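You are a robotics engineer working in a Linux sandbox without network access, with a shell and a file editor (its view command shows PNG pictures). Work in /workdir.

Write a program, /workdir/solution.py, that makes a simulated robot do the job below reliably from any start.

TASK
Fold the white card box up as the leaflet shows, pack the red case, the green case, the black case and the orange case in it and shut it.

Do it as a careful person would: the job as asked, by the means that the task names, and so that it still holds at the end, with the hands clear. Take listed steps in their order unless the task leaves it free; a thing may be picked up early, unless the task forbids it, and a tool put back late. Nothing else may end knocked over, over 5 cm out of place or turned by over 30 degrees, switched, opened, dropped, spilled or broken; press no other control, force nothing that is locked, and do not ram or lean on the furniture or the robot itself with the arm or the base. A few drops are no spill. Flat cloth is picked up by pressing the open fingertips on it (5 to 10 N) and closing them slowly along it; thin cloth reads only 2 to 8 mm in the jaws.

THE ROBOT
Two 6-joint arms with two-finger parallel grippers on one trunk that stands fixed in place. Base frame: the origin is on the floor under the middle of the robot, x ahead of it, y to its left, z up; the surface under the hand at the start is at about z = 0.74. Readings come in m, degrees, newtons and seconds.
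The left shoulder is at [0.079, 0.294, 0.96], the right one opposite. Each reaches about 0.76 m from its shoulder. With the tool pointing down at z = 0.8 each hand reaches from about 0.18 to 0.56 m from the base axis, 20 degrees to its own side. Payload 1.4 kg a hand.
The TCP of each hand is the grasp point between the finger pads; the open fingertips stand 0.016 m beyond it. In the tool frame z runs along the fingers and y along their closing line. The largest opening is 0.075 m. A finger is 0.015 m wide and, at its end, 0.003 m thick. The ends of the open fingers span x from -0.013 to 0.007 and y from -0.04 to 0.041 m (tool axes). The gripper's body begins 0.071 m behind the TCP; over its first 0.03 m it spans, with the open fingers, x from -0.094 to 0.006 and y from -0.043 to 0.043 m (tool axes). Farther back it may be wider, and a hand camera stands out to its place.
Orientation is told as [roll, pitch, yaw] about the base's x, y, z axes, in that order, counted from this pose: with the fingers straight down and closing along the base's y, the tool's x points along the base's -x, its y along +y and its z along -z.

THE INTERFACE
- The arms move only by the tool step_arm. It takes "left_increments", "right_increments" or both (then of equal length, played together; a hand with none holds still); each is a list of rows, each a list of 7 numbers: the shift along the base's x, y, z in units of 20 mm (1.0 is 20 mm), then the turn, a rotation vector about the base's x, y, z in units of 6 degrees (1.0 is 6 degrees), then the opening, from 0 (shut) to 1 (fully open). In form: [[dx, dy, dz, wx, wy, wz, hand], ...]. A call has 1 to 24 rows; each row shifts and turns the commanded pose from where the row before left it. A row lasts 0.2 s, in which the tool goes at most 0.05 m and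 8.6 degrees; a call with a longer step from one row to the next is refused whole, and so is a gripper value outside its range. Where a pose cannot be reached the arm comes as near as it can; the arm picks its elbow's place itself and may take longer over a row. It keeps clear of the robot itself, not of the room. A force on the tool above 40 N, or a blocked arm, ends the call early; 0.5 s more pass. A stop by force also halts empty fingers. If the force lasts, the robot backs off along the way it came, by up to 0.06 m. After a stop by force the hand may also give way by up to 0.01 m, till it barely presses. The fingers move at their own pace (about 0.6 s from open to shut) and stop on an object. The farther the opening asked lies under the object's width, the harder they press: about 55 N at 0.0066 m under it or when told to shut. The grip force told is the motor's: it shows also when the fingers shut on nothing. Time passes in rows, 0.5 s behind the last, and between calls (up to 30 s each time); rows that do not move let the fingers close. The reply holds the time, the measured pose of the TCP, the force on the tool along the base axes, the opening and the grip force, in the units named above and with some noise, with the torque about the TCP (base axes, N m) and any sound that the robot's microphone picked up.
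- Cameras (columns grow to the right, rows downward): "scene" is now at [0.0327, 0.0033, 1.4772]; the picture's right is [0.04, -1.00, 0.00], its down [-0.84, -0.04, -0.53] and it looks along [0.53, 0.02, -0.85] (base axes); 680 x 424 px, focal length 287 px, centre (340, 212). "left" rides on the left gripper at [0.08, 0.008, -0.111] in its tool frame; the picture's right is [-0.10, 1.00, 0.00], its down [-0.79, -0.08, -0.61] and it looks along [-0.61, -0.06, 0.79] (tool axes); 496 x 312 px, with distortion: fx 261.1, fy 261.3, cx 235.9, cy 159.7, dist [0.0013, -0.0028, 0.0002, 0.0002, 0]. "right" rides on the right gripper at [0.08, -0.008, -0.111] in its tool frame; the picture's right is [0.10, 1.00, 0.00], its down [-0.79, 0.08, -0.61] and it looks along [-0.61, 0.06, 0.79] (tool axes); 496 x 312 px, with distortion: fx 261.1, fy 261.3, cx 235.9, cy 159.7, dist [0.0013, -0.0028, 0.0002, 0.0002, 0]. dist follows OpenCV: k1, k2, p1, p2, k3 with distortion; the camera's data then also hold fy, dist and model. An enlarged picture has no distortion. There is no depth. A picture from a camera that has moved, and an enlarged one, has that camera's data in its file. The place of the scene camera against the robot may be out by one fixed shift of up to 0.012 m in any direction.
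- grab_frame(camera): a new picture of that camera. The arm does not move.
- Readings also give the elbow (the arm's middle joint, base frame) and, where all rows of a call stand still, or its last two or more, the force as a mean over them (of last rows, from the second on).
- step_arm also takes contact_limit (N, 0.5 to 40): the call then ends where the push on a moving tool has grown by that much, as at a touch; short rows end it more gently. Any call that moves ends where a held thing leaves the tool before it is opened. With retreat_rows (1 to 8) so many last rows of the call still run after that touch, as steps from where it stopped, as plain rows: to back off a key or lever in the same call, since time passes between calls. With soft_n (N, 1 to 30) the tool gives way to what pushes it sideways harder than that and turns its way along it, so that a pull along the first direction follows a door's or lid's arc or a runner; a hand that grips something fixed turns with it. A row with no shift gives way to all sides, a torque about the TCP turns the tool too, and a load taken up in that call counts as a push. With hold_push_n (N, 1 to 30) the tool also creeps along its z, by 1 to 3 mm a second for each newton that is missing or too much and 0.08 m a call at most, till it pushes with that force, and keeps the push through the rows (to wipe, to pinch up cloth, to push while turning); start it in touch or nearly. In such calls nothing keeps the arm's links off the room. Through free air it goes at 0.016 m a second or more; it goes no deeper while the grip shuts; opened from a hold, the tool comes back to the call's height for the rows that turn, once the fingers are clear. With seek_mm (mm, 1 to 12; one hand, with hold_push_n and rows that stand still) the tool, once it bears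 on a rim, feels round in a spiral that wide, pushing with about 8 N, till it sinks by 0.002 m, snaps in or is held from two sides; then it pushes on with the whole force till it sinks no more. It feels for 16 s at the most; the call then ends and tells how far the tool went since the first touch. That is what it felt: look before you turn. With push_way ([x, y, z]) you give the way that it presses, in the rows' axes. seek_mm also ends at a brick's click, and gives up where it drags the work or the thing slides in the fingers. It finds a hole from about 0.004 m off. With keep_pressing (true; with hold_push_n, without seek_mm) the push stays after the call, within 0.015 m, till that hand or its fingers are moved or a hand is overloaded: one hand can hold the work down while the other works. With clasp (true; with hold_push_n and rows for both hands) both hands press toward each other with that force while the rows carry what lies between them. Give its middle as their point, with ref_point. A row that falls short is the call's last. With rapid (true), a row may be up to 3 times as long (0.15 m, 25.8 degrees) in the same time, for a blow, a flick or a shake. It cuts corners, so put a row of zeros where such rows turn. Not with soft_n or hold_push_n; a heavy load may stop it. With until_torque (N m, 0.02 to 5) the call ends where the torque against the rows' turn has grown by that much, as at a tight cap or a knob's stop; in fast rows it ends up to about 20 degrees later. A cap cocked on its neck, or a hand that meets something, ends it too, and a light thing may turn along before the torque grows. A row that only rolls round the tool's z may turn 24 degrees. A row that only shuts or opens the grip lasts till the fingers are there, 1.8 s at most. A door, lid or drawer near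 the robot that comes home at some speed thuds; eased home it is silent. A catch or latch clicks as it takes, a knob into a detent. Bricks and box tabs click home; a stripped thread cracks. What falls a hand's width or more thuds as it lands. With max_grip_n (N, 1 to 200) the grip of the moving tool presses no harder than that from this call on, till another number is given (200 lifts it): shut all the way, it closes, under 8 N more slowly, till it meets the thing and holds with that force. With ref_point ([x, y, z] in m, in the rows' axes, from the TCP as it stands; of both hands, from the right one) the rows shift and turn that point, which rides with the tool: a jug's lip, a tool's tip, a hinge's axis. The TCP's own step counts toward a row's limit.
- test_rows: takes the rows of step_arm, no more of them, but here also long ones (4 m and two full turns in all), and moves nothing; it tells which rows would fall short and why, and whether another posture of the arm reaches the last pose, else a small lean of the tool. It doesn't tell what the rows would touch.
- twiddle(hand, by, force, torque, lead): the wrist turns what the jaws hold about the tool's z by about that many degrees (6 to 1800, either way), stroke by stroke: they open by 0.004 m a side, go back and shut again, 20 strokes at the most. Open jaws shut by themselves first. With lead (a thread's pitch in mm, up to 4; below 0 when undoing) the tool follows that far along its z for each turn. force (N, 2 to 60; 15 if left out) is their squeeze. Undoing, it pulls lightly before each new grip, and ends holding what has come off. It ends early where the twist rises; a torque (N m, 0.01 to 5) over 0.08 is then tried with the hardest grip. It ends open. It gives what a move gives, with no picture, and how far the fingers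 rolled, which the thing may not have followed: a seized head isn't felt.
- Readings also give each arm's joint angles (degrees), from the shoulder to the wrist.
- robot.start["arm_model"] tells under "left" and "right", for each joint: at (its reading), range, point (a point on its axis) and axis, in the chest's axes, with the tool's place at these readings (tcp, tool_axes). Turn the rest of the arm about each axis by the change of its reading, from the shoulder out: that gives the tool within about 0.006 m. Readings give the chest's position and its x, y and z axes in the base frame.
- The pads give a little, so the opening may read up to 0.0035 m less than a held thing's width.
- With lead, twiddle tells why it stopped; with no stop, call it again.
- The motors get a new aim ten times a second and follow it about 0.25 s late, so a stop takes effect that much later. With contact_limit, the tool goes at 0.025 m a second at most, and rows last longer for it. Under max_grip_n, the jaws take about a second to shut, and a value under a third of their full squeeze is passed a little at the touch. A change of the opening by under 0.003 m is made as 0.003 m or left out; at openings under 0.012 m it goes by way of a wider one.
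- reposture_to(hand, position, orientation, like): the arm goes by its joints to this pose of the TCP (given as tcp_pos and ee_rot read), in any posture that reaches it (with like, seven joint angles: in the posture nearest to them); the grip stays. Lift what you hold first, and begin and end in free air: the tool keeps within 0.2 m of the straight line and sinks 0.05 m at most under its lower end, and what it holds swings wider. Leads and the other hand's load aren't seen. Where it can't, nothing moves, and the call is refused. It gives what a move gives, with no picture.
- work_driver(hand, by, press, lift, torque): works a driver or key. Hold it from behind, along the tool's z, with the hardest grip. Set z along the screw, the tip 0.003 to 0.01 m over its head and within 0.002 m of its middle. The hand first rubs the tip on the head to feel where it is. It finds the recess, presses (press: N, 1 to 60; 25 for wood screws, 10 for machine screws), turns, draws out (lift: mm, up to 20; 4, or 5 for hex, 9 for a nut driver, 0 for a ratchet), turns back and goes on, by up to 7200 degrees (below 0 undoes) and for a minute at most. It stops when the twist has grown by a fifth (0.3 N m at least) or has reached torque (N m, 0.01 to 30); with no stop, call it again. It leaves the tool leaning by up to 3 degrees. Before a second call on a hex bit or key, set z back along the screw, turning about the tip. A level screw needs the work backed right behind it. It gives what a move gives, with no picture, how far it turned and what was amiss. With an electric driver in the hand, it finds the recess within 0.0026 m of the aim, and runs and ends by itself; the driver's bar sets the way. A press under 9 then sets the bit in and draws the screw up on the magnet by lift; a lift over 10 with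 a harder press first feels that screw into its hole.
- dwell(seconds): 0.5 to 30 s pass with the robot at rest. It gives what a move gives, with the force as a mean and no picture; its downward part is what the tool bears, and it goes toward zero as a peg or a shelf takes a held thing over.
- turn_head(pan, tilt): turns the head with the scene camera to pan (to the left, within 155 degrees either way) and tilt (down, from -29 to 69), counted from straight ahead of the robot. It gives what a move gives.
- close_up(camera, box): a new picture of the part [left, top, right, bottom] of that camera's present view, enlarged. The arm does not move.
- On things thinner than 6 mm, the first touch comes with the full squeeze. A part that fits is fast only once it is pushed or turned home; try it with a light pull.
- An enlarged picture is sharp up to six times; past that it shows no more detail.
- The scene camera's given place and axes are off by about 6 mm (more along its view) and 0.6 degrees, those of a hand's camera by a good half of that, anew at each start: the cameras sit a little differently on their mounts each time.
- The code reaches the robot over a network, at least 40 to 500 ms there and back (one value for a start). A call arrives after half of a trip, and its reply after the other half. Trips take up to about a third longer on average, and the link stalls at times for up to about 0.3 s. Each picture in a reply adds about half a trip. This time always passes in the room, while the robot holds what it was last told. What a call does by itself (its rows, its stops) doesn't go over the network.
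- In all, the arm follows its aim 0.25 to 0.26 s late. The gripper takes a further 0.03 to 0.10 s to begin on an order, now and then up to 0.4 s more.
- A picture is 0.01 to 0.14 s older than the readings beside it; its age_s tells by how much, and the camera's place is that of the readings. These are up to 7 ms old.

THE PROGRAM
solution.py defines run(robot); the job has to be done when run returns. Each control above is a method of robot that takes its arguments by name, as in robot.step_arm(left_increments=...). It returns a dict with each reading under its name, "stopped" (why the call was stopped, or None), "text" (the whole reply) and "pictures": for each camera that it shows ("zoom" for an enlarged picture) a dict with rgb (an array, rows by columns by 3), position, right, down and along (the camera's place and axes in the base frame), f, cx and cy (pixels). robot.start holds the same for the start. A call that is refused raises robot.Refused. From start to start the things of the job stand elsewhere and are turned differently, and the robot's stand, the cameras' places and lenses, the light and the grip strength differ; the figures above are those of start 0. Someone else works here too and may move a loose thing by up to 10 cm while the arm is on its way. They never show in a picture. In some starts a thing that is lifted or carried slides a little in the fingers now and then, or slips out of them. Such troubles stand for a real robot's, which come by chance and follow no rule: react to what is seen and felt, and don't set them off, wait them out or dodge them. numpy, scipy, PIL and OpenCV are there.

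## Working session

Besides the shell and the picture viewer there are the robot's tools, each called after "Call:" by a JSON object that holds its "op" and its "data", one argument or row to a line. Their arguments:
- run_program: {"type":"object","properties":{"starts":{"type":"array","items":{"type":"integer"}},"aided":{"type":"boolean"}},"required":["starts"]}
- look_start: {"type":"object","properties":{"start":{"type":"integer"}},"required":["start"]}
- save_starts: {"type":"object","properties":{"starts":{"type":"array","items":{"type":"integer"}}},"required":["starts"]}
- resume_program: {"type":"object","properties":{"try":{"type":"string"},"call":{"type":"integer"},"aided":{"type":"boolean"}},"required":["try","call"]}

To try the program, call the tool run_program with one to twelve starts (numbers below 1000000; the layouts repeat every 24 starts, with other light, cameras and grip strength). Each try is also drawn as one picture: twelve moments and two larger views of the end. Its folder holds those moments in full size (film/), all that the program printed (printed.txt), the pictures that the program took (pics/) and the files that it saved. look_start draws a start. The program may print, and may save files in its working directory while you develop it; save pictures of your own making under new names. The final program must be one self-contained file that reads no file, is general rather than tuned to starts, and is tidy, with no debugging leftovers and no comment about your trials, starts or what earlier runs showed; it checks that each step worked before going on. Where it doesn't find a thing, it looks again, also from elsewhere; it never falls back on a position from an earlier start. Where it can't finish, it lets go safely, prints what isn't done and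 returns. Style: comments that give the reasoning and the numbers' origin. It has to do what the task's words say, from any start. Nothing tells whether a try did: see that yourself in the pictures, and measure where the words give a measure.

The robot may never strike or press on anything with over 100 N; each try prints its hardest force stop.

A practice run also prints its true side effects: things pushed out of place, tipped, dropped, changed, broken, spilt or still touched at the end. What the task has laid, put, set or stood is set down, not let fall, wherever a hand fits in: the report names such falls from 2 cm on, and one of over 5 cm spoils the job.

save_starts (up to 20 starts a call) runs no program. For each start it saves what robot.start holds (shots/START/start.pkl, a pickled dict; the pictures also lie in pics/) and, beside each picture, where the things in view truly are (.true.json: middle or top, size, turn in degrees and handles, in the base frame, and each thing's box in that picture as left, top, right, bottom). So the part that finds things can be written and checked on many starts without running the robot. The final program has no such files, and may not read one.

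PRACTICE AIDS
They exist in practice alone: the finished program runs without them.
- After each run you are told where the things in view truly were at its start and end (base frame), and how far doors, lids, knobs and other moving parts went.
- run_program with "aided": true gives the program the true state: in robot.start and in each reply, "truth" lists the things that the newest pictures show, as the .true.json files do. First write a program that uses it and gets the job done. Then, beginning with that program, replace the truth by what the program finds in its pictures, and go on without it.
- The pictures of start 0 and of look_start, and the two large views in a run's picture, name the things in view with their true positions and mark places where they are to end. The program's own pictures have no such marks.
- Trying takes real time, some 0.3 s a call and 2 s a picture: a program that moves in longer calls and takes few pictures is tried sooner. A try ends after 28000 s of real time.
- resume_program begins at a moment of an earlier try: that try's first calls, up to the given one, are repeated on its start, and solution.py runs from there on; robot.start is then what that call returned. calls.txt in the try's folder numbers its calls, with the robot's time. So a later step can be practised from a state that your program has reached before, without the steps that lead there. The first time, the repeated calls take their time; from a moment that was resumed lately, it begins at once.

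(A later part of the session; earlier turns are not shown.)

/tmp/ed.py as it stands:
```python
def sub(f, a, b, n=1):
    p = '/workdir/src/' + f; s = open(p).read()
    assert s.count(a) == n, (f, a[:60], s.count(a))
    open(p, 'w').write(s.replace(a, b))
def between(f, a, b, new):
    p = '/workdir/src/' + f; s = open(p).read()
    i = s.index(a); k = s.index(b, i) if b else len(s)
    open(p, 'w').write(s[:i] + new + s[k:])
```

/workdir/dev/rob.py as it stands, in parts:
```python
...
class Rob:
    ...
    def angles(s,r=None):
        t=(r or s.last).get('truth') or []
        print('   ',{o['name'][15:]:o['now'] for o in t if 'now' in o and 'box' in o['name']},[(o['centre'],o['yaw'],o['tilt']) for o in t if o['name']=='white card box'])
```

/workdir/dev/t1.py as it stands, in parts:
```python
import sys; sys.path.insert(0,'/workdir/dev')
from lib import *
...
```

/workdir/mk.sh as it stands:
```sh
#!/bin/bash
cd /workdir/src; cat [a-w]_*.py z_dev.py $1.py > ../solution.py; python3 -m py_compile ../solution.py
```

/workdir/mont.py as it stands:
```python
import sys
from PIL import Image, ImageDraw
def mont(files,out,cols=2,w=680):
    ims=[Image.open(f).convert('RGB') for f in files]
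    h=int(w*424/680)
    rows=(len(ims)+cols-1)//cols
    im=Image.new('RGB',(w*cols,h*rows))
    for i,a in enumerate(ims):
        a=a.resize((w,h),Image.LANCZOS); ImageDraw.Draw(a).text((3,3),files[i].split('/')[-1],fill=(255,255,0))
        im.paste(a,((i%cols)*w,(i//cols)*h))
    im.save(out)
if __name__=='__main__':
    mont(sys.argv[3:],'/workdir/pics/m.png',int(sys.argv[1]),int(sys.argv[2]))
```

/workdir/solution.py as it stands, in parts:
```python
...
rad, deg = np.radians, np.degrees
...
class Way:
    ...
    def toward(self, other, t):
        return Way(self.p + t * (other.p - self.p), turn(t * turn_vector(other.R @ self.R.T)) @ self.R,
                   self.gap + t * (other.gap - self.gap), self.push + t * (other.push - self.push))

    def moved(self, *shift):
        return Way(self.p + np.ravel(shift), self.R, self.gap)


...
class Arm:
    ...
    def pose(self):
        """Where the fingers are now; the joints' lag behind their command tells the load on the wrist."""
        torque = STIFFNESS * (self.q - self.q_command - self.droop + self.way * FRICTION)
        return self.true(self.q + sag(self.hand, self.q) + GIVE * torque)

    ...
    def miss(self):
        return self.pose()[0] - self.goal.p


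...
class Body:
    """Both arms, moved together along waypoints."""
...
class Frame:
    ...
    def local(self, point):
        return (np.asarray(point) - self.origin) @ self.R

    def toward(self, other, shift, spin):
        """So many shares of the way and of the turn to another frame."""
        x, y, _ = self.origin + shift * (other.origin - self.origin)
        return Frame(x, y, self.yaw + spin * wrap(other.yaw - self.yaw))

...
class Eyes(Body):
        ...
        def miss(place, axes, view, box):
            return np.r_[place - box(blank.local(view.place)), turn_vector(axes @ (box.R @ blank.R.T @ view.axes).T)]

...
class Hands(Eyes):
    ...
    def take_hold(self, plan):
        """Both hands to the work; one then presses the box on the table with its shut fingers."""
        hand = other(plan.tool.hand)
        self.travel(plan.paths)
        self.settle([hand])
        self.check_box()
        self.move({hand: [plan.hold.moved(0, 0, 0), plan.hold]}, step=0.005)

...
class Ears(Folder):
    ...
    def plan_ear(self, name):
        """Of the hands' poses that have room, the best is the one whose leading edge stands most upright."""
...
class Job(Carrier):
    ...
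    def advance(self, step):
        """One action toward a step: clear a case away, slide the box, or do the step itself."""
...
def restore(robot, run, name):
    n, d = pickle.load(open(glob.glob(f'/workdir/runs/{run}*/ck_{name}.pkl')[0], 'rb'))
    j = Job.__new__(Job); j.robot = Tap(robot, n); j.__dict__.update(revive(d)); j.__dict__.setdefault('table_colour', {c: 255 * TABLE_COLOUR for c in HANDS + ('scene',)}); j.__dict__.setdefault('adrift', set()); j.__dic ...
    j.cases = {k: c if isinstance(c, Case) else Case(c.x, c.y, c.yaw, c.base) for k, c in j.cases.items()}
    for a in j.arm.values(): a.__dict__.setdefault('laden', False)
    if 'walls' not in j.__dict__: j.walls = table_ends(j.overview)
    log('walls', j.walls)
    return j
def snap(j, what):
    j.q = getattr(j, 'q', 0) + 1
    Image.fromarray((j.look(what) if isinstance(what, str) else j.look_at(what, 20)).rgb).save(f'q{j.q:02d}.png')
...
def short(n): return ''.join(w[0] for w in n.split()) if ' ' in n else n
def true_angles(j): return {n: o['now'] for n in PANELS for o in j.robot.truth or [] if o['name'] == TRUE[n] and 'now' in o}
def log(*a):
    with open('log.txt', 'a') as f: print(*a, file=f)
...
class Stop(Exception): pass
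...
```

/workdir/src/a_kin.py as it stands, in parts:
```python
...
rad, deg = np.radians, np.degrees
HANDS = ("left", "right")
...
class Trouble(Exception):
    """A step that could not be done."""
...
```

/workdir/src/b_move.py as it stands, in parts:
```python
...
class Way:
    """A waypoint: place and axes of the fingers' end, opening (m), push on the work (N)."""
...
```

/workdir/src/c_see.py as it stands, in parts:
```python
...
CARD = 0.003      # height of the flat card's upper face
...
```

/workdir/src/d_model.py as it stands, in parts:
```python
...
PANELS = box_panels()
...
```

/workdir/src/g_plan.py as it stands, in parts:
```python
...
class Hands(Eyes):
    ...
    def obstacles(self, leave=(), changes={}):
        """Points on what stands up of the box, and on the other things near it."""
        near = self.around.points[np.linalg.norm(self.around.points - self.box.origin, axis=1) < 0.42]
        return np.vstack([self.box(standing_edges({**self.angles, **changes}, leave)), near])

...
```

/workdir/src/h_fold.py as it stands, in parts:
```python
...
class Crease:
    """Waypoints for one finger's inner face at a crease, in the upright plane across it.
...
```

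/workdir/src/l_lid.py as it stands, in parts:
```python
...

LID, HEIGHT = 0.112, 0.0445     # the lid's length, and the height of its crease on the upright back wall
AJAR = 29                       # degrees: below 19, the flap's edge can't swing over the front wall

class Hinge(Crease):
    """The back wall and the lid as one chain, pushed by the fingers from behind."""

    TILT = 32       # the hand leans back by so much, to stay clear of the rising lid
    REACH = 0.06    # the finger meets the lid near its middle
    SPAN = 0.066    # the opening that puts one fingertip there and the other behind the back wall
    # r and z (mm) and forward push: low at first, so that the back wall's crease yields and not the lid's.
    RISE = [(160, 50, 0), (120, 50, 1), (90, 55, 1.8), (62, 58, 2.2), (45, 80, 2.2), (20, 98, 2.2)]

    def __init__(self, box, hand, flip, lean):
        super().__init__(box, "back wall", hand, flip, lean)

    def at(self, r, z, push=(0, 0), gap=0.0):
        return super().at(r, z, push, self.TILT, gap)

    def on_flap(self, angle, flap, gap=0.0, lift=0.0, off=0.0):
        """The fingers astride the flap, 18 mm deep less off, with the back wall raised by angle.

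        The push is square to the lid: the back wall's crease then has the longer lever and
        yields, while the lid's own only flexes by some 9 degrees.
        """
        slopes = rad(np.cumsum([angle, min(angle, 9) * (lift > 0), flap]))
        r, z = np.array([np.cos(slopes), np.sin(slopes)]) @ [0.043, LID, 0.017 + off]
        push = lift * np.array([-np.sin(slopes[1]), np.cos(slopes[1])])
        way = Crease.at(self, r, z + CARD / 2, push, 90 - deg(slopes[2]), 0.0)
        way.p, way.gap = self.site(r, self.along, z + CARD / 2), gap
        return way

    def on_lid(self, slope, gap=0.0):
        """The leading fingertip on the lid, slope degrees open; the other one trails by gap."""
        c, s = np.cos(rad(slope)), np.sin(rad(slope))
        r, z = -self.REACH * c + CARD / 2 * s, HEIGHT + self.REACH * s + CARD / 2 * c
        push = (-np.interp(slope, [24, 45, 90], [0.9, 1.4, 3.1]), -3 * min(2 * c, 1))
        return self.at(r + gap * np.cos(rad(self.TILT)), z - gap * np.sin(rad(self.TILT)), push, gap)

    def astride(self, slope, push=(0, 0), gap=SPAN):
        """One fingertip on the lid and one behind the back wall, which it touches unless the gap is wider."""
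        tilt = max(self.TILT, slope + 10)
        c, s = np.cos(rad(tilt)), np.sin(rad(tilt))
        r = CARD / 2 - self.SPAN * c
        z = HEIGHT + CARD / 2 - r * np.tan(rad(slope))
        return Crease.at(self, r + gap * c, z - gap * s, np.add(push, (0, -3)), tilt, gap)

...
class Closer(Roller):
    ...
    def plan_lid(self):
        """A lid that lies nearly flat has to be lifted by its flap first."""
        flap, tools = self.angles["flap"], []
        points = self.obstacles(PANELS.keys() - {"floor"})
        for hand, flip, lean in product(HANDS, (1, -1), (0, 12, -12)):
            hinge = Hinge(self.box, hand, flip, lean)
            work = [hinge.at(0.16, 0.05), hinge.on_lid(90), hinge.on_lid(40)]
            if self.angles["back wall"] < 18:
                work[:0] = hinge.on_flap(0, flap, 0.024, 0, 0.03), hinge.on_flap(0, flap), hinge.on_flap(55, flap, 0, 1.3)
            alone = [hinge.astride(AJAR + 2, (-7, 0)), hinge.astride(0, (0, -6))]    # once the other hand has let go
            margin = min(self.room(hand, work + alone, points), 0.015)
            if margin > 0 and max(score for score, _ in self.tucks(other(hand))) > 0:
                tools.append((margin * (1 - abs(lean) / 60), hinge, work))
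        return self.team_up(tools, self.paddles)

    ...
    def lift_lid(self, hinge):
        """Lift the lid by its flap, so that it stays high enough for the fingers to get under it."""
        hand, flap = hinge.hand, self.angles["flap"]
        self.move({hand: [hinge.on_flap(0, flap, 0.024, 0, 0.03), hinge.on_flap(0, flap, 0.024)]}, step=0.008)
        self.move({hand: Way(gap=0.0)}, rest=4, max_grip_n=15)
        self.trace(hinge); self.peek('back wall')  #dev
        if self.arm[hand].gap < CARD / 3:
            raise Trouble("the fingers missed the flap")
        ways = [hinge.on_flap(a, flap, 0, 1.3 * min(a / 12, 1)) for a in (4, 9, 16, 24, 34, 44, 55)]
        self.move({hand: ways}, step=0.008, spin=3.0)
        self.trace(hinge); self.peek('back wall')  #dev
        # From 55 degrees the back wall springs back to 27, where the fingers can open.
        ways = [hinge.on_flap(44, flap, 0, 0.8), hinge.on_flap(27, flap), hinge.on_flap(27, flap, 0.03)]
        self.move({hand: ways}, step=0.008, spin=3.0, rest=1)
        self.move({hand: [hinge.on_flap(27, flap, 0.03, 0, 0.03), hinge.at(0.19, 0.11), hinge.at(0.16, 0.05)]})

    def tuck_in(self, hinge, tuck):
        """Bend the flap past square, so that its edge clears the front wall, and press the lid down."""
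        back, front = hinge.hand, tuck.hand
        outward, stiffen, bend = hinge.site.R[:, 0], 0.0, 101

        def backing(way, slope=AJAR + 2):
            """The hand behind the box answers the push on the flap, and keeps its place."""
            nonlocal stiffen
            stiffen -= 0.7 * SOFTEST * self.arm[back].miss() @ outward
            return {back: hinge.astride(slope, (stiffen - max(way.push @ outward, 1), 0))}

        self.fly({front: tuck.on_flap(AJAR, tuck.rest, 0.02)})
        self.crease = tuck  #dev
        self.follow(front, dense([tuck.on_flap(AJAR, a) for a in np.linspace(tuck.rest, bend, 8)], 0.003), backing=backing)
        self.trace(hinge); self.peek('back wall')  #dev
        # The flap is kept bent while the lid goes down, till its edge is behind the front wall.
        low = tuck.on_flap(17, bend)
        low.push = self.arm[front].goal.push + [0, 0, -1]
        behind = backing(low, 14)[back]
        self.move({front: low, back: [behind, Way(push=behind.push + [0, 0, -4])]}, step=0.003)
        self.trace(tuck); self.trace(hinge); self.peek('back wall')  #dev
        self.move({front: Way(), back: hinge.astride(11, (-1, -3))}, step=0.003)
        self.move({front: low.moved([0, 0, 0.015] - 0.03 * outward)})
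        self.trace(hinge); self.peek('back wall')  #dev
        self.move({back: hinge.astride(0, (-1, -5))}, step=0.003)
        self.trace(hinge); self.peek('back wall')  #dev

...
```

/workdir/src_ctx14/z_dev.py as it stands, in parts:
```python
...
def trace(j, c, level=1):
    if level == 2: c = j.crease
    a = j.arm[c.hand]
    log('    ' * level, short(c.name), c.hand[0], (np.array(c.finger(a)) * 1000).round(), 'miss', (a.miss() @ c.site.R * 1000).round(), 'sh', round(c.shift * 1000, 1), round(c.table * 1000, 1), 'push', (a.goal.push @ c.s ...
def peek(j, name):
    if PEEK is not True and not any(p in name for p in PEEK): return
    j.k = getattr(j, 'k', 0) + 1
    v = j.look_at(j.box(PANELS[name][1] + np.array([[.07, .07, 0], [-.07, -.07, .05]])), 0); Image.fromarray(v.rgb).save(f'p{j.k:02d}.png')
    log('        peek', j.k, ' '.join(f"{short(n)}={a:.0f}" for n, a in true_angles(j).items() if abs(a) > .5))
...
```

```bash
cd /workdir && awk '/^P23 /,/^P26 /' runs/126_start76/log.txt | cut -c1-330 | head -60
```

```text
P23 call 720 t 1069 cpu 59: ['lid'] 0
  plan 0.029 left {'flip': 1, 'lean': 12}
  check 0.0
     bw l [167.  12.] miss [ 2.  3. -2.] sh 0.0 0.0 push [0. 0.] gap 2.6
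        peek 15 fw=91 wt=91 iw=88 lid=1 flap=52 ls=89 lfe=90 lw=90 rs=89 rw=94
     bw l [ 66. 152.] miss [-1.  3.  1.] sh 0.0 0.0 push [-1.2  0.6] gap 2.6
        peek 16 fw=91 wt=92 iw=87 lid=12 flap=52 ls=90 lfe=90 lw=90 rs=90 rw=94
STOP stopped in row 19 (left hand): the force on the tool passed its limit at 40 N (the readings are from after the stop); the commanded pose is now the me
   near [(0, 2, 209), (9, 2, 217), (18, 2, 218)] [array([197.,  -2.,  67.]), array([-35.,   7.,  62.])]
!! Trying again: a move was cut short: stopped in row 19 (left hand): the force on the tool passed its limit at 40 N (the readings are from after the stop); the commanded pose is now the measured one
   realigned left [-2. -1. -0.] [-0.33  0.21 -0.38  0.36 -0.22 -0.38]
   realigned right [-3.  1.  0.] [-0.61 -0.86  0.69 -0.36 -0.31 -0.66]
 s25 (0.4217, 0.0128, 87.5) [ 0.7 -1.2 -0.5] [0. 0.] fw=90 wt=90 iw=90 bw=15 lid=19 flap=55 ls=90 lfe=90 lbe=90 lw=92 rs=90 rfe=90 rbe=89 rw=96
P24 call 750 t 1122 cpu 62: ['lid'] 1
  plan 0.029 left {'flip': 1, 'lean': 12}
  check 0.02
     bw l [163.  11.] miss [-1.  2. -3.] sh 0.0 0.0 push [0. 0.] gap 0.0
        peek 17 fw=90 wt=94 iw=85 lid=20 flap=55 ls=90 lfe=90 lw=90 rs=90 rw=94
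!! Trying again: the fingers missed the flap
 s26 (0.4217, 0.0127, 87.4) [ 0.7 -1.3 -0.6] [0. 0.] fw=90 wt=90 iw=90 bw=14 lid=21 flap=54 ls=90 lfe=90 lbe=90 lw=92 rs=90 rfe=90 rbe=89 rw=96
P25 call 771 t 1160 cpu 64: ['lid'] 2
  plan 0.029 left {'flip': 1, 'lean': 12}
  check 0.02
     bw l [162.  12.] miss [-2.  2. -2.] sh 0.0 0.0 push [0. 0.] gap 0.0
        peek 18 fw=91 wt=94 iw=85 lid=20 flap=55 ls=90 lbe=90 lw=90 rs=90 rw=94
!! Trying again: the fingers missed the flap
 s27 (0.4217, 0.0127, 87.4) [ 0.7 -1.3 -0.6] [0. 0.] fw=90 wt=90 iw=90 bw=14 lid=21 flap=54 ls=90 lfe=90 lbe=90 lw=92 rs=90 rfe=90 rbe=89 rw=96
P26 call 791 t 1196 cpu 67: ['lid'] 3
```

```bash
cd /workdir && ls runs/126_start76 | head -80 | tr '\n' ' '; echo; sed -n '722,745p' runs/126_start76/calls.txt | cut -c1-260; cat runs/126_start76/printed.txt | head -3 | cut -c1-600
```

```text
calls.txt ck_1.pkl ck_10.pkl ck_11.pkl ck_12.pkl ck_13.pkl ck_14.pkl ck_15.pkl ck_16.pkl ck_17.pkl ck_18.pkl ck_19.pkl ck_2.pkl ck_20.pkl ck_21.pkl ck_22.pkl ck_23.pkl ck_24.pkl ck_25.pkl ck_26.pkl ck_27.pkl ck_28.pkl ck_29.pkl ck_3.pkl ck_30.pkl ck_31.pkl ck_4.pkl ck_5.pkl ck_6.pkl ck_7.pkl ck_8.pkl ck_9.pkl film film.png log.txt p01.png p02.png p03.png p04.png p05.png p06.png p07.png p08.png p09.png p10.png p11.png p12.png p13.png p14.png p15.png p16.png p17.png p18.png p19.png p20.png p21.png p22.png p23.png pics printed.txt q01.png q02.png q03.png s01.pkl s01.png s02.pkl s02.png s03.pkl s03.png s04.pkl s04.png s05.pkl s05.png s06.pkl s06.png s07.pkl s07.png s08.pkl s08.png s09.pkl 
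722 1075.0 s step_arm
723 1078.7 s step_arm
724 1078.8 s close_up
725 1081.8 s step_arm
726 1083.6 s step_arm
727 1086.3 s step_arm
728 1086.4 s close_up
729 1089.8 s step_arm
730 1092.8 s step_arm
731 1092.8 s close_up
732 1097.0 s step_arm
733 1100.0 s step_arm
734 1104.3 s step_arm
735 1104.4 s close_up
736 1104.6 s grab_frame
737 1104.8 s grab_frame
738 1105.7 s step_arm
739 1106.9 s step_arm
740 1108.5 s step_arm
741 1109.4 s step_arm
742 1110.6 s step_arm
743 1112.2 s step_arm
744 1112.4 s test_rows
745 1116.6 s step_arm
Trying again: the black case has been moved
Trying again: a move was cut short: stopped in row 19 (left hand): the force on the tool passed its limit at 40 N (the readings are from after the stop); the commanded pose is now the measured one
Trying again: the fingers missed the flap
```

```bash
cd /workdir && grep -l "passed its limit" runs/1[012]*/log.txt; grep -h -A1 "passed its limit" runs/1[012]*/log.txt | grep -v "^!!" | grep -v realigned | cut -c1-200 | head -40
```

```text
runs/126_start76/log.txt
STOP stopped in row 19 (left hand): the force on the tool passed its limit at 40 N (the readings are from after the stop); the commanded pose is now the me
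   near [(0, 2, 209), (9, 2, 217), (18, 2, 218)] [array([197.,  -2.,  67.]), array([-35.,   7.,  62.])]
```

```bash
cd /workdir && cat > src/x1.py <<'EOF'
_send = Body.send
def send(self, rows, *a, **k):
    if self.robot.n >= 733 and 'left' in rows and len(rows['left']) > 15 and not getattr(self, 'once', 0):
        self.once = 1
        n = len(rows['left'])
        snap(self, self.box(np.array([[.22, .09, 0.15], [-.0, -.09, .0]])))
        log('before', ' '.join(f"{short(n)}={a:.0f}" for n, a in true_angles(self).items()))
        for i in range(0, n, 3):
            _send(self, {'left': rows['left'][i:i + 3]}, *a, **k)
            snap(self, self.box(np.array([[.22, .09, 0.15], [-.0, -.09, .0]])))
            log(i, (self.box.local(self.arm['left'].pose()[0]) * 1000).round(), self.arm['left'].force, deg(self.arm['left'].q), ' '.join(f"{short(n)}={a:.0f}" for n, a in true_angles(self).items()))
        return n
    return _send(self, rows, *a, **k)
Body.send = send
def run(robot):
    global PEEK, STOP
    PEEK = True
    STOP = lambda j, steps: j.p > 24
    j = restore(robot, '126_start76', 23)
    try: j.advance('lid')
    except (Stop, Trouble) as e: log(e)
EOF
./mk.sh x1 && tail -n 5 solution.py; cat src/x0.py
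```

```text
    PEEK = True
    STOP = lambda j, steps: j.p > 24
    j = restore(robot, '126_start76', 23)
    try: j.advance('lid')
    except (Stop, Trouble) as e: log(e)
PEEK = ('front wall', 'back wall')
def run(robot):
    _run(Tap(robot))
```

Call:
{"op": "resume_program", "data": {
  "try": "126_start76",
  "call": 720,
  "aided": true
}}

```text
start 76: the program ran to its end; ended at 1143 s after 55 calls; force stops 0; side effects: order box lid is still touched; picture: runs/127_start76/film.png
truly, at the start (base frame, m): white card box middle [0.44, -0.077, 0.741], turned -63.0 degrees; red case middle [0.349, 0.073, 0.749], turned -159.0 degrees; white card box inside top [0.442, -0.077, 0.743], turned -63.0 degrees; green case middle [0.417, 0.125, 0.749], turned 104.0 degrees; black case middle [0.444, -0.27, 0.749], turned 17.0 degrees; orange case middle [0.523, -0.335, 0.749], turned -118.0 degrees; white card box left side middle [0.391, 0.019, 0.741], turned to 0.0 degrees (shut 90.0, open 0.0); white card box left front ear middle [0.315, -0.02, 0.741], turned to -0.0 degrees (shut 90.0, open 0.0); white card box left back ear middle [0.465, 0.056, 0.741], turned to 0.0 degrees (shut 90.0, open 0.0); white card box front wall middle [0.366, -0.115, 0.741], turned to -0.0 degrees (shut 90.0, open 0.0); white card box left lid wing middle [0.542, 0.084, 0.741], turned to 0.0 degrees (shut 90.0, open 0.0); pressure plate middle [0.375, -0.55, 0.744], turned -90.0 degrees; stout brass core middle [0.39, -0.44, 0.751], turned -90.0 degrees; white card box wall top middle [0.344, -0.127, 0.741], turned to -0.0 degrees (shut 90.0, open 0.0); white card box back wall middle [0.515, -0.04, 0.741], turned to -0.0 degrees (shut 90.0, open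 0.0); white card box inner wall middle [0.322, -0.138, 0.741], turned to 0.0 degrees (shut 90.0, open 0.0)
truly, at the end (base frame, m): white card box middle [0.421, 0.015, 0.741], turned -2.0 degrees; red case middle [0.39, 0.044, 0.752], turned 178.0 degrees; white card box inside top [0.421, 0.017, 0.743], turned -2.0 degrees; green case middle [0.45, 0.041, 0.752], turned 88.0 degrees; black case middle [0.448, -0.008, 0.752], turned -2.0 degrees; orange case middle [0.388, -0.009, 0.752], turned -92.0 degrees; white card box lid flap middle [0.418, -0.047, 0.799], turned to 50.8 degrees (shut 90.0, open 0.0); white card box back wall middle [0.423, 0.077, 0.763], turned to 89.9 degrees (shut 90.0, open 0.0); white card box lid middle [0.421, 0.021, 0.797], turned to 77.1 degrees (shut 90.0, open 0.0); white card box wall top middle [0.418, -0.043, 0.784], turned to 93.9 degrees (shut 90.0, open 0.0); white card box front wall middle [0.418, -0.047, 0.763], turned to 89.3 degrees (shut 90.0, open 0.0); white card box inner wall middle [0.418, -0.04, 0.763], turned to 85.2 degrees (shut 90.0, open 0.0); white card box left back ear middle [0.361, 0.076, 0.763], turned to 89.5 degrees (shut 90.0, open 0.0); white card box left front ear middle [0.359, -0.041, 0.763], turned to 89.5 degrees (shut 90.0, open 0.0); white card box right front ear middle [0.478, -0.046, 0.763], turned to 89.5 degrees (shut 90.0, open 0.0); white card box left lid wing middle [0.339, 0.019, 0.782], turned to 90.5 degrees (shut 90.0, open 0.0)
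truly, parts that move: white card box left side turns from 90 (shut) to 0 (open) degrees: 0 at the start, 0 to 130.5 on the way, 89.7 at the end; white card box left front ear turns from 90 (shut) to 0 (open) degrees: -0 at the start, -0 to 136.7 on the way, 89.5 at the end; white card box left back ear turns from 90 (shut) to 0 (open) degrees: 0 at the start, 0 to 172 on the way, 89.5 at the end; white card box front wall turns from 90 (shut) to 0 (open) degrees: -0 at the start, -0 to 90.8 on the way, 89.3 at the end; white card box left lid wing turns from 90 (shut) to 0 (open) degrees: 0 at the start, 0 to 172 on the way, 90.5 at the end; white card box wall top turns from 90 (shut) to 0 (open) degrees: -0 at the start, -0 to 97.8 on the way, 93.9 at the end; white card box back wall turns from 90 (shut) to 0 (open) degrees: -0 at the start, -0.5 to 90.6 on the way, 89.9 at the end; white card box inner wall turns from 90 (shut) to 0 (open) degrees: 0 at the start, 0 to 108.9 on the way, 85.2 at the end
```

```bash
cd /workdir && cut -c1-260 runs/127_start76/log.txt
```

```text
walls {'left': np.float64(0.5300000000000011), 'right': np.float64(0.79)}
  plan 0.029 left {'flip': 1, 'lean': 12}
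  check 0.0
     bw l [166.  12.] miss [ 2.  4. -2.] sh 0.0 0.0 push [0. 0.] gap 2.6
        peek 15 fw=91 wt=91 iw=88 lid=1 flap=53 ls=89 lfe=91 lw=90 rs=89 rfe=91
     bw l [ 68. 151.] miss [ 1.  3. -0.] sh 0.0 0.0 push [-1.2  0.6] gap 2.6
        peek 16 fw=91 wt=92 iw=87 lid=12 flap=54 ls=90 lfe=90 lw=90 rs=90 rfe=90
before fw=91 wt=94 iw=85 lid=1 flap=54 ls=90 lfe=90 rs=90 rfe=90 rw=94
0 [210.  -1.  49.] [-0.1  2.5 -0.1] [ -3.51  31.39 111.1   23.42  59.44   2.14] fw=91 wt=94 iw=85 lid=1 flap=54 lfe=90 lw=90 rs=90 rfe=90 rw=94
3 [210.  -2.  47.] [-1.3  9.9  4.1] [ -1.53  30.02 112.13  22.17  63.73   4.85] fw=91 wt=94 iw=85 lid=1 flap=57 lfe=90 lw=90 rs=90 rfe=90 rw=94
6 [210.  -2.  46.] [-1.5 15.5  4.3] [  0.54  28.84 112.7   21.64  68.32   7.56] fw=91 wt=94 iw=85 lid=1 flap=62 lfe=90 lw=90 rs=90 rfe=90 rw=94
9 [210.  -3.  44.] [-1.1 18.2  6.7] [  2.82  28.   113.02  21.25  73.27  10.02] fw=91 wt=94 iw=85 lid=1 flap=68 lfe=90 lw=90 rs=90 rfe=90 rw=94
12 [209.  -4.  50.] [-1.5 21.6  7.3] [  4.97  26.83 112.52  22.29  77.53  12.72] fw=91 wt=94 iw=85 lid=4 flap=69 lfe=90 lw=90 rs=90 rfe=90 rw=94
15 [107.  -7.  93.] [-1.7  0.4  1.5] [ 13.44  24.07 110.94  19.82  65.22  19.13] fw=91 wt=94 iw=85 bw=41 lid=44 flap=55 lfe=90 lw=90 rfe=90 rw=94
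18 [ 85.  -6. 101.] [ 1.3  1.8 -0.8] [ 15.23  24.48 109.62  19.9   63.16  22.59] fw=91 wt=94 iw=85 bw=50 lid=44 flap=55 lfe=90 lw=90 rfe=90 rw=94
21 [ 78.  -6. 105.] [-0.9  0.9 -0.4] [ 16.28  24.44 108.93  20.24  63.24  23.65] fw=91 wt=94 iw=85 bw=54 lid=44 flap=55 lfe=90 lw=90 rfe=90 rw=94
     bw l [ 15. 103.] miss [-5.  0.  6.] sh 0.0 0.0 push [-2.2  0. ] gap 0.0
        peek 17 fw=91 wt=94 iw=85 bw=54 lid=44 flap=55 lfe=90 lw=90 rfe=90 rw=94
     bw l [16. 42.] miss [-2.  7. -2.] sh 0.0 0.0 push [-1.3 -3. ] gap 75.1
        peek 18 fw=91 wt=94 iw=85 bw=90 lid=50 flap=55 lfe=90 lbe=90 rfe=90 rbe=90
     bw l [ 1. 31.] miss [-0.  8. -1.] sh 0.0 0.0 push [-1. -3.] gap 66.6
        peek 19 fw=89 wt=94 iw=85 bw=91 lid=55 flap=55 lbe=90 lw=90 rbe=90 rw=94
         fw r [-3. 90.] miss [ 0. -1. -0.] sh 0.0 0.0 push [-0.8 -0.7] gap 0.0
         fw r [-4. 87.] miss [ 0. -1. -1.] sh 0.0 0.0 push [-1.7 -1.2] gap 0.0
         fw r [-7. 83.] miss [-2. -1. -2.] sh 0.0 0.0 push [-2.6 -1.5] gap 0.0
         fw r [-12.  79.] miss [-3. -1. -2.] sh 0.0 0.0 push [-4.  -2.1] gap 0.0
         fw r [-18.  77.] miss [-5. -1. -1.] sh 0.0 0.0 push [-5.2 -2.3] gap 0.0
     bw l [-1. 31.] miss [-3.  8. -1.] sh 0.0 0.0 push [-5.1 -3. ] gap 66.6
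        peek 20 fw=89 wt=94 iw=85 bw=89 lid=58 flap=108 lfe=90 lbe=90 rfe=90 rbe=90
     fw r [-17.  47.] miss [-6. -1. -6.] sh 0.0 0.0 push [-5.2 -3.3] gap 0.0
     bw l [-4. 27.] miss [-5.  9.  2.] sh 0.0 0.0 push [-4.7 -7. ] gap 67.0
        peek 21 fw=89 wt=94 iw=85 bw=91 lid=68 flap=116 lfe=90 lbe=90 rfe=90 rbe=90
     bw l [ 0. 18.] miss [-1.  9. -4.] sh 0.0 0.0 push [-1. -6.] gap 66.6
        peek 22 fw=89 wt=94 iw=85 bw=86 lid=82 flap=59 lfe=90 lbe=90 rfe=90 rbe=89
     bw l [-3. 10.] miss [-5.  8. -0.] sh 0.0 0.0 push [-1. -8.] gap 67.0
        peek 23 fw=89 wt=94 iw=85 bw=88 lid=86 flap=37 lfe=90 lbe=89 rfe=90 rbe=89
```

```bash
cd /workdir && cat > src/x1.py <<'EOF'
_move = Body.move
def move(self, *a, **k):
    _move(self, *a, **k)
    snap(self, self.box(np.array([[.22, .09, 0.15], [-.0, -.09, .0]])))
    o = [o for o in self.robot.truth if o['name'] == 'white card box lid']
    if o:
        p = self.box.local(o[0]['pivot'])
        log('mv', self.q, 'bw', deg(np.arcsin(min(1, (p[2] - .0015) / .043))).round(1), (self.box.local(self.arm['left'].pose()[0]) * 1000).round() - [61.5, 0, 0], ' '.join(f"{short(n)}={a:.0f}" for n, a in true_angles(self).items()))
    if self.q > 6: raise Stop()
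Body.move = move
def run(robot):
    global PEEK, STOP
    j = restore(robot, '126_start76', 23)
    try: j.advance('lid')
    except (Stop, Trouble) as e: log(e)
EOF
./mk.sh x1 && tail -n 3 solution.py
```

```text
    j = restore(robot, '126_start76', 23)
    try: j.advance('lid')
    except (Stop, Trouble) as e: log(e)
```

Call:
{"op": "resume_program", "data": {
  "try": "126_start76",
  "call": 720,
  "aided": true
}}

```text
start 76: the program ran to its end; ended at 1103 s after 20 calls; force stops 0; side effects: order box roll is still touched; picture: runs/128_start76/film.png
truly, at the start (base frame, m): white card box middle [0.44, -0.077, 0.741], turned -63.0 degrees; red case middle [0.349, 0.073, 0.749], turned -159.0 degrees; white card box inside top [0.442, -0.077, 0.743], turned -63.0 degrees; green case middle [0.417, 0.125, 0.749], turned 104.0 degrees; black case middle [0.444, -0.27, 0.749], turned 17.0 degrees; orange case middle [0.523, -0.335, 0.749], turned -118.0 degrees; white card box left side middle [0.391, 0.019, 0.741], turned to 0.0 degrees (shut 90.0, open 0.0); white card box left front ear middle [0.315, -0.02, 0.741], turned to -0.0 degrees (shut 90.0, open 0.0); white card box left back ear middle [0.465, 0.056, 0.741], turned to 0.0 degrees (shut 90.0, open 0.0); white card box front wall middle [0.366, -0.115, 0.741], turned to -0.0 degrees (shut 90.0, open 0.0); white card box left lid wing middle [0.542, 0.084, 0.741], turned to 0.0 degrees (shut 90.0, open 0.0); pressure plate middle [0.375, -0.55, 0.744], turned -90.0 degrees; stout brass core middle [0.39, -0.44, 0.751], turned -90.0 degrees; white card box wall top middle [0.344, -0.127, 0.741], turned to -0.0 degrees (shut 90.0, open 0.0); white card box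 back wall middle [0.515, -0.04, 0.741], turned to -0.0 degrees (shut 90.0, open 0.0); white card box inner wall middle [0.322, -0.138, 0.741], turned to 0.0 degrees (shut 90.0, open 0.0)
truly, at the end (base frame, m): white card box middle [0.421, 0.022, 0.741], turned -2.0 degrees; red case middle [0.391, 0.051, 0.752], turned 178.0 degrees; white card box inside top [0.421, 0.023, 0.743], turned -2.0 degrees; green case middle [0.451, 0.048, 0.752], turned 88.0 degrees; black case middle [0.449, -0.001, 0.752], turned -2.0 degrees; orange case middle [0.389, -0.002, 0.752], turned -92.0 degrees; white card box wall top middle [0.419, -0.036, 0.784], turned to 93.9 degrees (shut 90.0, open 0.0); white card box lid flap middle [0.428, 0.233, 0.816], turned to 51.9 degrees (shut 90.0, open 0.0); white card box front wall middle [0.419, -0.04, 0.763], turned to 90.6 degrees (shut 90.0, open 0.0); white card box inner wall middle [0.419, -0.033, 0.763], turned to 85.4 degrees (shut 90.0, open 0.0); white card box lid middle [0.426, 0.176, 0.778], turned to 0.6 degrees (shut 90.0, open 0.0); white card box left side middle [0.335, 0.024, 0.763], turned to 89.7 degrees (shut 90.0, open 0.0); white card box right side middle [0.508, 0.019, 0.763], turned to 89.7 degrees (shut 90.0, open 0.0); white card box right lid wing middle [0.507, 0.17, 0.794], turned to 93.7 degrees (shut 90.0, open 0.0); white card box left lid wing middle [0.344, 0.175, 0.794], turned to 90.5 degrees (shut 90.0, open 0.0); white card box left back ear middle [0.361, 0.082, 0.763], turned to 89.7 degrees (shut 90.0, open 0.0)
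truly, parts that move: white card box left side turns from 90 (shut) to 0 (open) degrees: 0 at the start, 0 to 89.7 on the way, 89.7 at the end; white card box left front ear turns from 90 (shut) to 0 (open) degrees: -0 at the start, -0 to 90.6 on the way, 90.6 at the end; white card box left back ear turns from 90 (shut) to 0 (open) degrees: 0 at the start, 0 to 89.7 on the way, 89.7 at the end; white card box front wall turns from 90 (shut) to 0 (open) degrees: -0 at the start, -0 to 90.6 on the way, 90.6 at the end; white card box left lid wing turns from 90 (shut) to 0 (open) degrees: 0 at the start, 0 to 90.5 on the way, 90.5 at the end; white card box wall top turns from 90 (shut) to 0 (open) degrees: -0 at the start, -0 to 93.9 on the way, 93.9 at the end; white card box back wall turns from 90 (shut) to 0 (open) degrees: -0 at the start, -0 to -0 on the way, -0 at the end; white card box inner wall turns from 90 (shut) to 0 (open) degrees: 0 at the start, 0 to 97.6 on the way, 85.4 at the end
```

```bash
cd /workdir && cut -c1-200 runs/128_start76/log.txt; python3 mont.py 3 500 runs/128_start76/q0[2-7].png
```

```text
walls {'left': np.float64(0.5300000000000011), 'right': np.float64(0.79)}
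  plan 0.029 left {'flip': 1, 'lean': 12}
mv 1 bw -0.7 [180.5   0.   50. ] fw=89 wt=81 iw=98 lid=0 flap=55 ls=89 lbe=90 lw=90 rs=89 rw=94
  check 0.0
mv 2 bw -0.7 [180.5   0.   50. ] fw=91 wt=90 iw=89 lid=0 flap=55 ls=89 lbe=90 lw=90 rs=89 rw=94
mv 3 bw -0.7 [164.5   1.   17. ] fw=91 wt=91 iw=88 lid=0 flap=55 ls=89 lbe=90 lw=90 rs=89 rw=94
mv 4 bw 0.7 [166.5   2.   13. ] fw=91 wt=92 iw=88 lid=1 flap=52 ls=89 lbe=90 lw=90 rs=89 rw=94
     bw l [166.  12.] miss [ 2.  2. -3.] sh 0.0 0.0 push [0. 0.] gap 2.6
mv 5 bw 53.4 [ 65.5   2.  152. ] fw=91 wt=93 iw=86 lid=12 flap=51 ls=90 lbe=90 lw=90 rs=90 rw=94
     bw l [ 66. 151.] miss [-1.  2. -0.] sh 0.0 0.0 push [-1.2  0.6] gap 2.6
mv 6 bw 22.6 [140.5   2.   88. ] fw=91 wt=94 iw=85 lid=1 flap=52 ls=90 lbe=90 lw=90 rs=90 rw=94
mv 7 bw 21.1 [159.5  -5.   52. ] fw=91 wt=94 iw=85 lid=1 flap=52 ls=90 lbe=90 lw=90 rs=90 rw=94
```

View /workdir/pics/m.png

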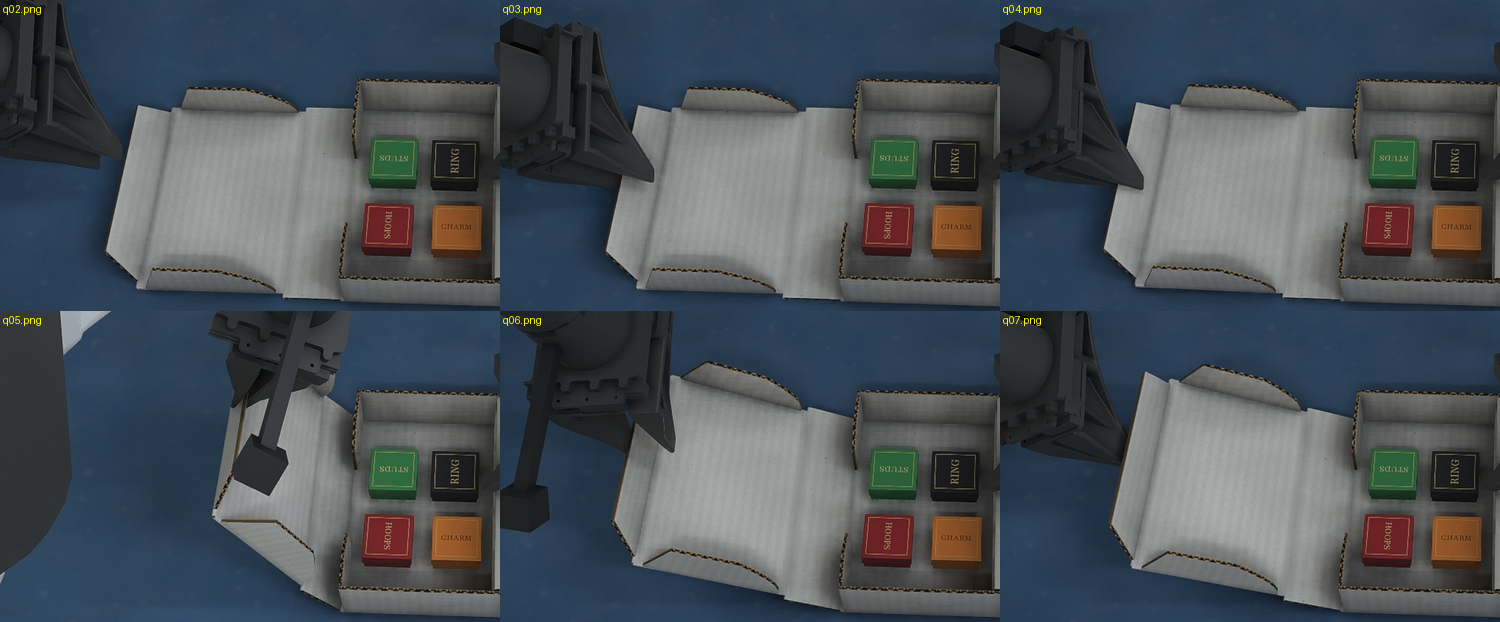

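```bash
cd /workdir && python3 - <<'EOF'
import sys; sys.path.insert(0,'/workdir/dev')
from ed import *
f='l_lid.py'
between(f, '    # r and z (mm) and forward push: low at first', '    def on_lid(self', '''    # r and z (mm) and forward push: low at first, so that the back wall's crease yields and not the lid's.
    RISE = [(160, 35, 0), (130, 35, 0.8), (90, 55, 1.8), (62, 58, 2.2), (45, 80, 2.2), (20, 98, 2.2)]

    def __init__(self, box, angles, hand, flip, lean):
        super().__init__(box, "back wall", hand, flip, lean)
        self.rest, self.kink, self.flap = angles["back wall"], angles["lid"], angles["flap"]
        # The fingers' end has to pass 10 mm below the lid's end, or it may catch in the crease there.
        self.too_low = BACK * np.sin(rad(self.rest)) + LID * np.sin(rad(self.rest + self.kink)) < 0.045

    def at(self, r, z, push=(0, 0), gap=0.0):
        return super().at(r, z, push, self.TILT, gap)

    def rising(self):
        return [self.at(r / 1000, z / 1000, (-push, 0)) for r, z, push in self.RISE]

    def on_flap(self, angle, gap=0.0, lift=0.0, off=0.0):
        """The fingers astride the flap, 18 mm deep less off, with the back wall raised to angle.

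        The push is square to the lid: the back wall's crease then has the longer lever and
        yields, while the lid's own only flexes by some 9 degrees.
        """
        slopes = rad(np.cumsum([angle, self.kink + min(angle - self.rest, 9) * (lift > 0), self.flap]))
        r, z = np.array([np.cos(slopes), np.sin(slopes)]) @ [BACK, LID, 0.017 + off]
        push = lift * np.array([-np.sin(slopes[1]), np.cos(slopes[1])])
        way = Crease.at(self, r, z + CARD / 2, push, 90 - deg(slopes[2]), 0.0)
        way.p, way.gap = self.site(r, self.along, z + CARD / 2), gap
        return way

''')
sub(f, '''LID, HEIGHT = 0.112, 0.0445     # the lid's length, and the height of its crease on the upright back wall
''', '''BACK, LID = 0.043, 0.112        # the lengths of back wall and lid
HEIGHT = BACK + CARD / 2        # the height of the lid's crease on the upright back wall
''')
between(f, '        flap, tools = self.angles["flap"], []', '            alone = [', '''        points, tools = self.obstacles(PANELS.keys() - {"floor"}), []
        for hand, flip, lean in product(HANDS, (1, -1), (0, 12, -12)):
            hinge = Hinge(self.box, self.angles, hand, flip, lean)
            work = [hinge.rising()[0], hinge.on_lid(90), hinge.on_lid(40)]
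            if hinge.too_low:
                work[:0] = hinge.on_flap(hinge.rest, 0.024, 0, 0.03), hinge.on_flap(hinge.rest), hinge.on_flap(55, 0, 1.3)
''')
sub(f, '''        if self.angles["back wall"] < 18:
            self.lift_lid(hinge)
        self.move({back: [hinge.at(r / 1000, z / 1000, (-push, 0)) for r, z, push in Hinge.RISE]}, step=0.008)
''', '''        if hinge.too_low:
            self.lift_lid(hinge)
        self.move({back: hinge.rising()}, step=0.008)
''')
between(f, '        hand, flap = hinge.hand, self.angles["flap"]', '    def tuck_in', '''        hand, rest = hinge.hand, hinge.rest
        self.move({hand: [hinge.on_flap(rest, 0.024, 0, 0.03), hinge.on_flap(rest, 0.024)]}, step=0.008)
        self.move({hand: Way(gap=0.0)}, rest=4, max_grip_n=15)
        self.trace(hinge); self.peek('back wall')  #dev
        if self.arm[hand].gap < CARD / 3:
            raise Trouble("the fingers missed the flap")
        ways = [hinge.on_flap(a, 0, 1.3 * min((a - rest) / 12, 1)) for a in (4, 9, 16, 24, 34, 44, 55) if a > rest]
        self.move({hand: ways}, step=0.008, spin=3.0)
        self.trace(hinge); self.peek('back wall')  #dev
        # From 55 degrees the back wall springs back to about 25, where the fingers can open.
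        ways = [hinge.on_flap(44, 0, 0.8), hinge.on_flap(25), hinge.on_flap(25, 0.03)]
        self.move({hand: ways}, step=0.008, spin=3.0, rest=1)
        self.move({hand: [hinge.on_flap(25, 0.03, 0, 0.03), hinge.at(0.19, 0.11), hinge.rising()[0]]})

''')
EOF
grep -n "^CARD\|CARD =" src/*.py; grep -n "BACK" src/*.py | head; awk '/^P6 /,/^P16 /' runs/126_start62/log.txt | cut -c1-200
```

```text
src/c_see.py:15:CARD = 0.003      # height of the flat card's upper face
src/i_ears.py:13:    BACK = [(-28, 25, 28, 3, 0, 0), (-12, 25, 28, 3, 0, 0), (-4, 28, 55, 3, 0, 0), (12, 28, 55, 3, 0, 0)]
src/i_ears.py:65:        self.move({hand: gate.ways(self.box, Gate.BACK)}, step=0.004)
src/l_lid.py:5:BACK, LID = 0.043, 0.112        # the lengths of back wall and lid
src/l_lid.py:6:HEIGHT = BACK + CARD / 2        # the height of the lid's crease on the upright back wall
src/l_lid.py:23:        self.too_low = BACK * np.sin(rad(self.rest)) + LID * np.sin(rad(self.rest + self.kink)) < 0.045
src/l_lid.py:38:        r, z = np.array([np.cos(slopes), np.sin(slopes)]) @ [BACK, LID, 0.017 + off]
P6 call 244 t 309 cpu 21: ['left front ear'] 0
  plan 0.0381 right {'flip': -1, 'pitch': -10}
  check 0.0
 s8 (0.4280, -0.0022, -179.4) [ 2.   0.8 -0.4] [0. 0.] ls=69 lfe=78 rs=69
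P7 call 258 t 341 cpu 23: ['right front ear'] 0
  plan 0.04 left {'flip': -1, 'pitch': 0}
  check 0.0
 s9 (0.4280, -0.0025, -179.5) [2.  0.5 0.5] [0.02 0.  ] ls=69 lfe=77 rs=68
P8 call 274 t 371 cpu 25: ['right front ear'] 1
  plan 0.04 left {'flip': -1, 'pitch': 0}
  check 0.0
 s10 (0.4279, -0.0025, -179.6) [1.9 0.5 0.4] [0.03 0.02] ls=69 lfe=78 rs=69
P9 call 287 t 399 cpu 27: ['right front ear'] 2
  plan 0.04 left {'flip': -1, 'pitch': 0}
  check 0.0
 s11 (0.4281, -0.0026, -179.6) [2.1 0.4 0.4] [0.02 0.  ] ls=69 lfe=78 rs=69 rfe=2
P10 call 303 t 429 cpu 29: ['right front ear'] 3
  plan 0.04 left {'flip': -1, 'pitch': 0}
  check 0.01
 s12 (0.4275, -0.0031, 180.0) [ 2.5 -0.1 -0. ] [0.01 0.  ] ls=69 lfe=77 rs=68
P11 call 316 t 458 cpu 31: ['right front ear'] 4
  plan 0.04 left {'flip': -1, 'pitch': 0}
  check 0.0
 s13 (0.4261, -0.0032, 179.5) [ 2.1 -0.2  0.5] [0.01 0.  ] ls=69 lfe=78 rs=68
P12 call 332 t 488 cpu 33: ['right front ear'] 5
  plan 0.04 left {'flip': -1, 'pitch': 0}
  check 0.01
 s14 (0.4261, -0.0028, 179.6) [2.1 0.2 0.6] [0.01 0.  ] ls=69 lfe=79 rs=69 rfe=2
P13 call 347 t 518 cpu 35: ['right front ear'] 6
  plan 0.04 left {'flip': -1, 'pitch': 0}
  check 0.0
 s15 (0.4255, -0.0028, 179.4) [1.5 0.2 0.4] [0.01 0.  ] ls=68 lfe=78 rs=69 rfe=2
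P14 call 363 t 548 cpu 38: ['right front ear'] 7
  plan 0.04 left {'flip': -1, 'pitch': 0}
  check 0.0
 s16 (0.4239, -0.0015, -179.7) [1.9 0.5 0.3] [0. 0.] ls=69 lfe=78 rs=66 rfe=84
P15 call 376 t 576 cpu 40: ['left back ear'] 0
  plan 0.0369 right {'flip': -1, 'pitch': 30}
  check 0.01
 s17 (0.4233, -0.0016, -179.9) [1.3 0.4 0.1] [0.02 0.01] ls=68 lfe=77 lbe=89 rs=66 rfe=83
P16 call 394 t 614 cpu 42: ['right back ear'] 0
```

```bash
cd /workdir && cat > src/x1.py <<'EOF'
def run(robot):
    global PEEK, STOP
    j = restore(robot, '126_start62', 7)
    plan = j.plan_ear('right front ear')
    gate, hand = plan.tool, plan.tool.hand
    j.take_hold(plan)
    for w in [plan.work[0].moved(0, 0, 0), plan.work[0].toward(plan.work[1], .5), plan.work[1], plan.work[1].toward(plan.work[2], .5)] + plan.work[2:4]:
        j.move({hand: w}, step=0.006)
        snap(j, j.box(np.array([[-.13, -.13, 0.0], [-.04, -.04, .06]]))); a = true_angles(j); snap(j, hand)
        log(j.q, (j.box.local(j.arm[hand].pose()[0]) * 1000).round(), (j.arm[hand].miss() * 1000).round(), round(j.arm[hand].gap * 1000), a.get('right front ear'), a.get('right side'))
EOF
./mk.sh x1 && tail -n 3 solution.py; sed -n 1,60p src/d_model.py
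```

```text
        j.move({hand: w}, step=0.006)
        snap(j, j.box(np.array([[-.13, -.13, 0.0], [-.04, -.04, .06]]))); a = true_angles(j); snap(j, hand)
        log(j.q, (j.box.local(j.arm[hand].pose()[0]) * 1000).round(), (j.arm[hand].miss() * 1000).round(), round(j.arm[hand].gap * 1000), a.get('right front ear'), a.get('right side'))


# ---------------------------------------------------------------- the box's panels
# Each panel: its parent, the middle of its crease, the way it extends from there, and its outline
# when flat. They are written in mm, as measured. The creases lie in the middle of the card's thickness.

Panel = namedtuple("Panel", "parent crease out outline")


def mirrored(half):
    return half + [(u, -v) for u, v in half[::-1]]


def box_panels():
    panels = {
        "floor": (None, (0, 0), (1, 0), mirrored([(-61.5, 86.5), (61.5, 86.5)])),
        "front wall": ("floor", (-61.5, 0), (-1, 0), mirrored([(-104.5, 87), (-61.5, 87)])),
        "wall top": ("front wall", (-104.5, 0), (-1, 0), mirrored([(-111.5, 84), (-104.5, 84)])),
        "inner wall": ("wall top", (-111.5, 0), (-1, 0), mirrored([(-151.5, 80.8), (-111.5, 84)])),
        "back wall": ("floor", (61.5, 0), (1, 0), mirrored([(61.5, 86.5), (104.5, 86.5)])),
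        "lid": ("back wall", (104.5, 0), (1, 0), mirrored([(104.5, 82.5), (216.5, 82.5)])),
        "flap": ("lid", (216.5, 0), (1, 0), mirrored([(216.5, 77.3), (251.3, 65)]))}
    for name, s in SIDE.items():
        for part, (parent, crease, out, outline) in {
            "side": ("floor", (0, 86.5), (0, 1), [(-58.5, 86.5), (-58.5, 129.5), (58.5, 129.5), (58.5, 86.5)]),
            "front ear": (name + " side", (-58.5, 108.7), (-1, 0),
                          [(-58.5, 90), (-113, 90), (-113, 117.8), (-93.3, 127.5), (-58.5, 127.5)]),
            "back ear": (name + " side", (58.5, 108.7), (1, 0),
                         [(58.5, 127.5), (89, 127.5), (108.8, 117.6), (108.8, 90), (58.5, 90)]),
            "wing": ("lid", (173, 82.5), (0, 1), [(111.5, 82.5), (116.5, 95.2), (125, 103), (135.5, 109.8),
                                                  (149, 116.6), (197, 116.6), (210.3, 82.5)])}.items():
            flip = np.array([1, s])
            panels[f"{name} {part}"] = (parent, crease * flip, out * flip, outline * flip)
    return {name: Panel(parent, np.r_[crease, 1.5] / 1000, np.r_[out, 0.0], np.c_[outline, [1.5] * len(outline)] / 1000)
            for name, (parent, crease, out, outline) in panels.items()}


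PANELS = box_panels()
SIDES = ("left side", "right side")
# Once its tabs are in their slots, the front wall holds these panels square.
LOCKED = dict.fromkeys(SIDES + ("left front ear", "right front ear", "front wall", "wall top", "inner wall"), 90.0)


def side_of(name):
    """1 for a panel of the box's left half, -1 for one of its right half."""
    return np.sign(PANELS[name].crease[1])


def family(name):
    """A panel and all that hang on it."""
    return [name] + [n for child in PANELS if PANELS[child].parent == name for n in family(child)]


def folding(name, angles):
    """Turn and shift that take a panel from the flat blank to its place at these crease angles."""
    parent, crease, out, _ = PANELS[name]
    if parent is None:
        return np.eye(3), np.zeros(3)
    R, t = folding(parent, angles)
    bend = turn(np.cross(out, [0, 0, 1.0]) * rad(angles.get(name, 0)))
```

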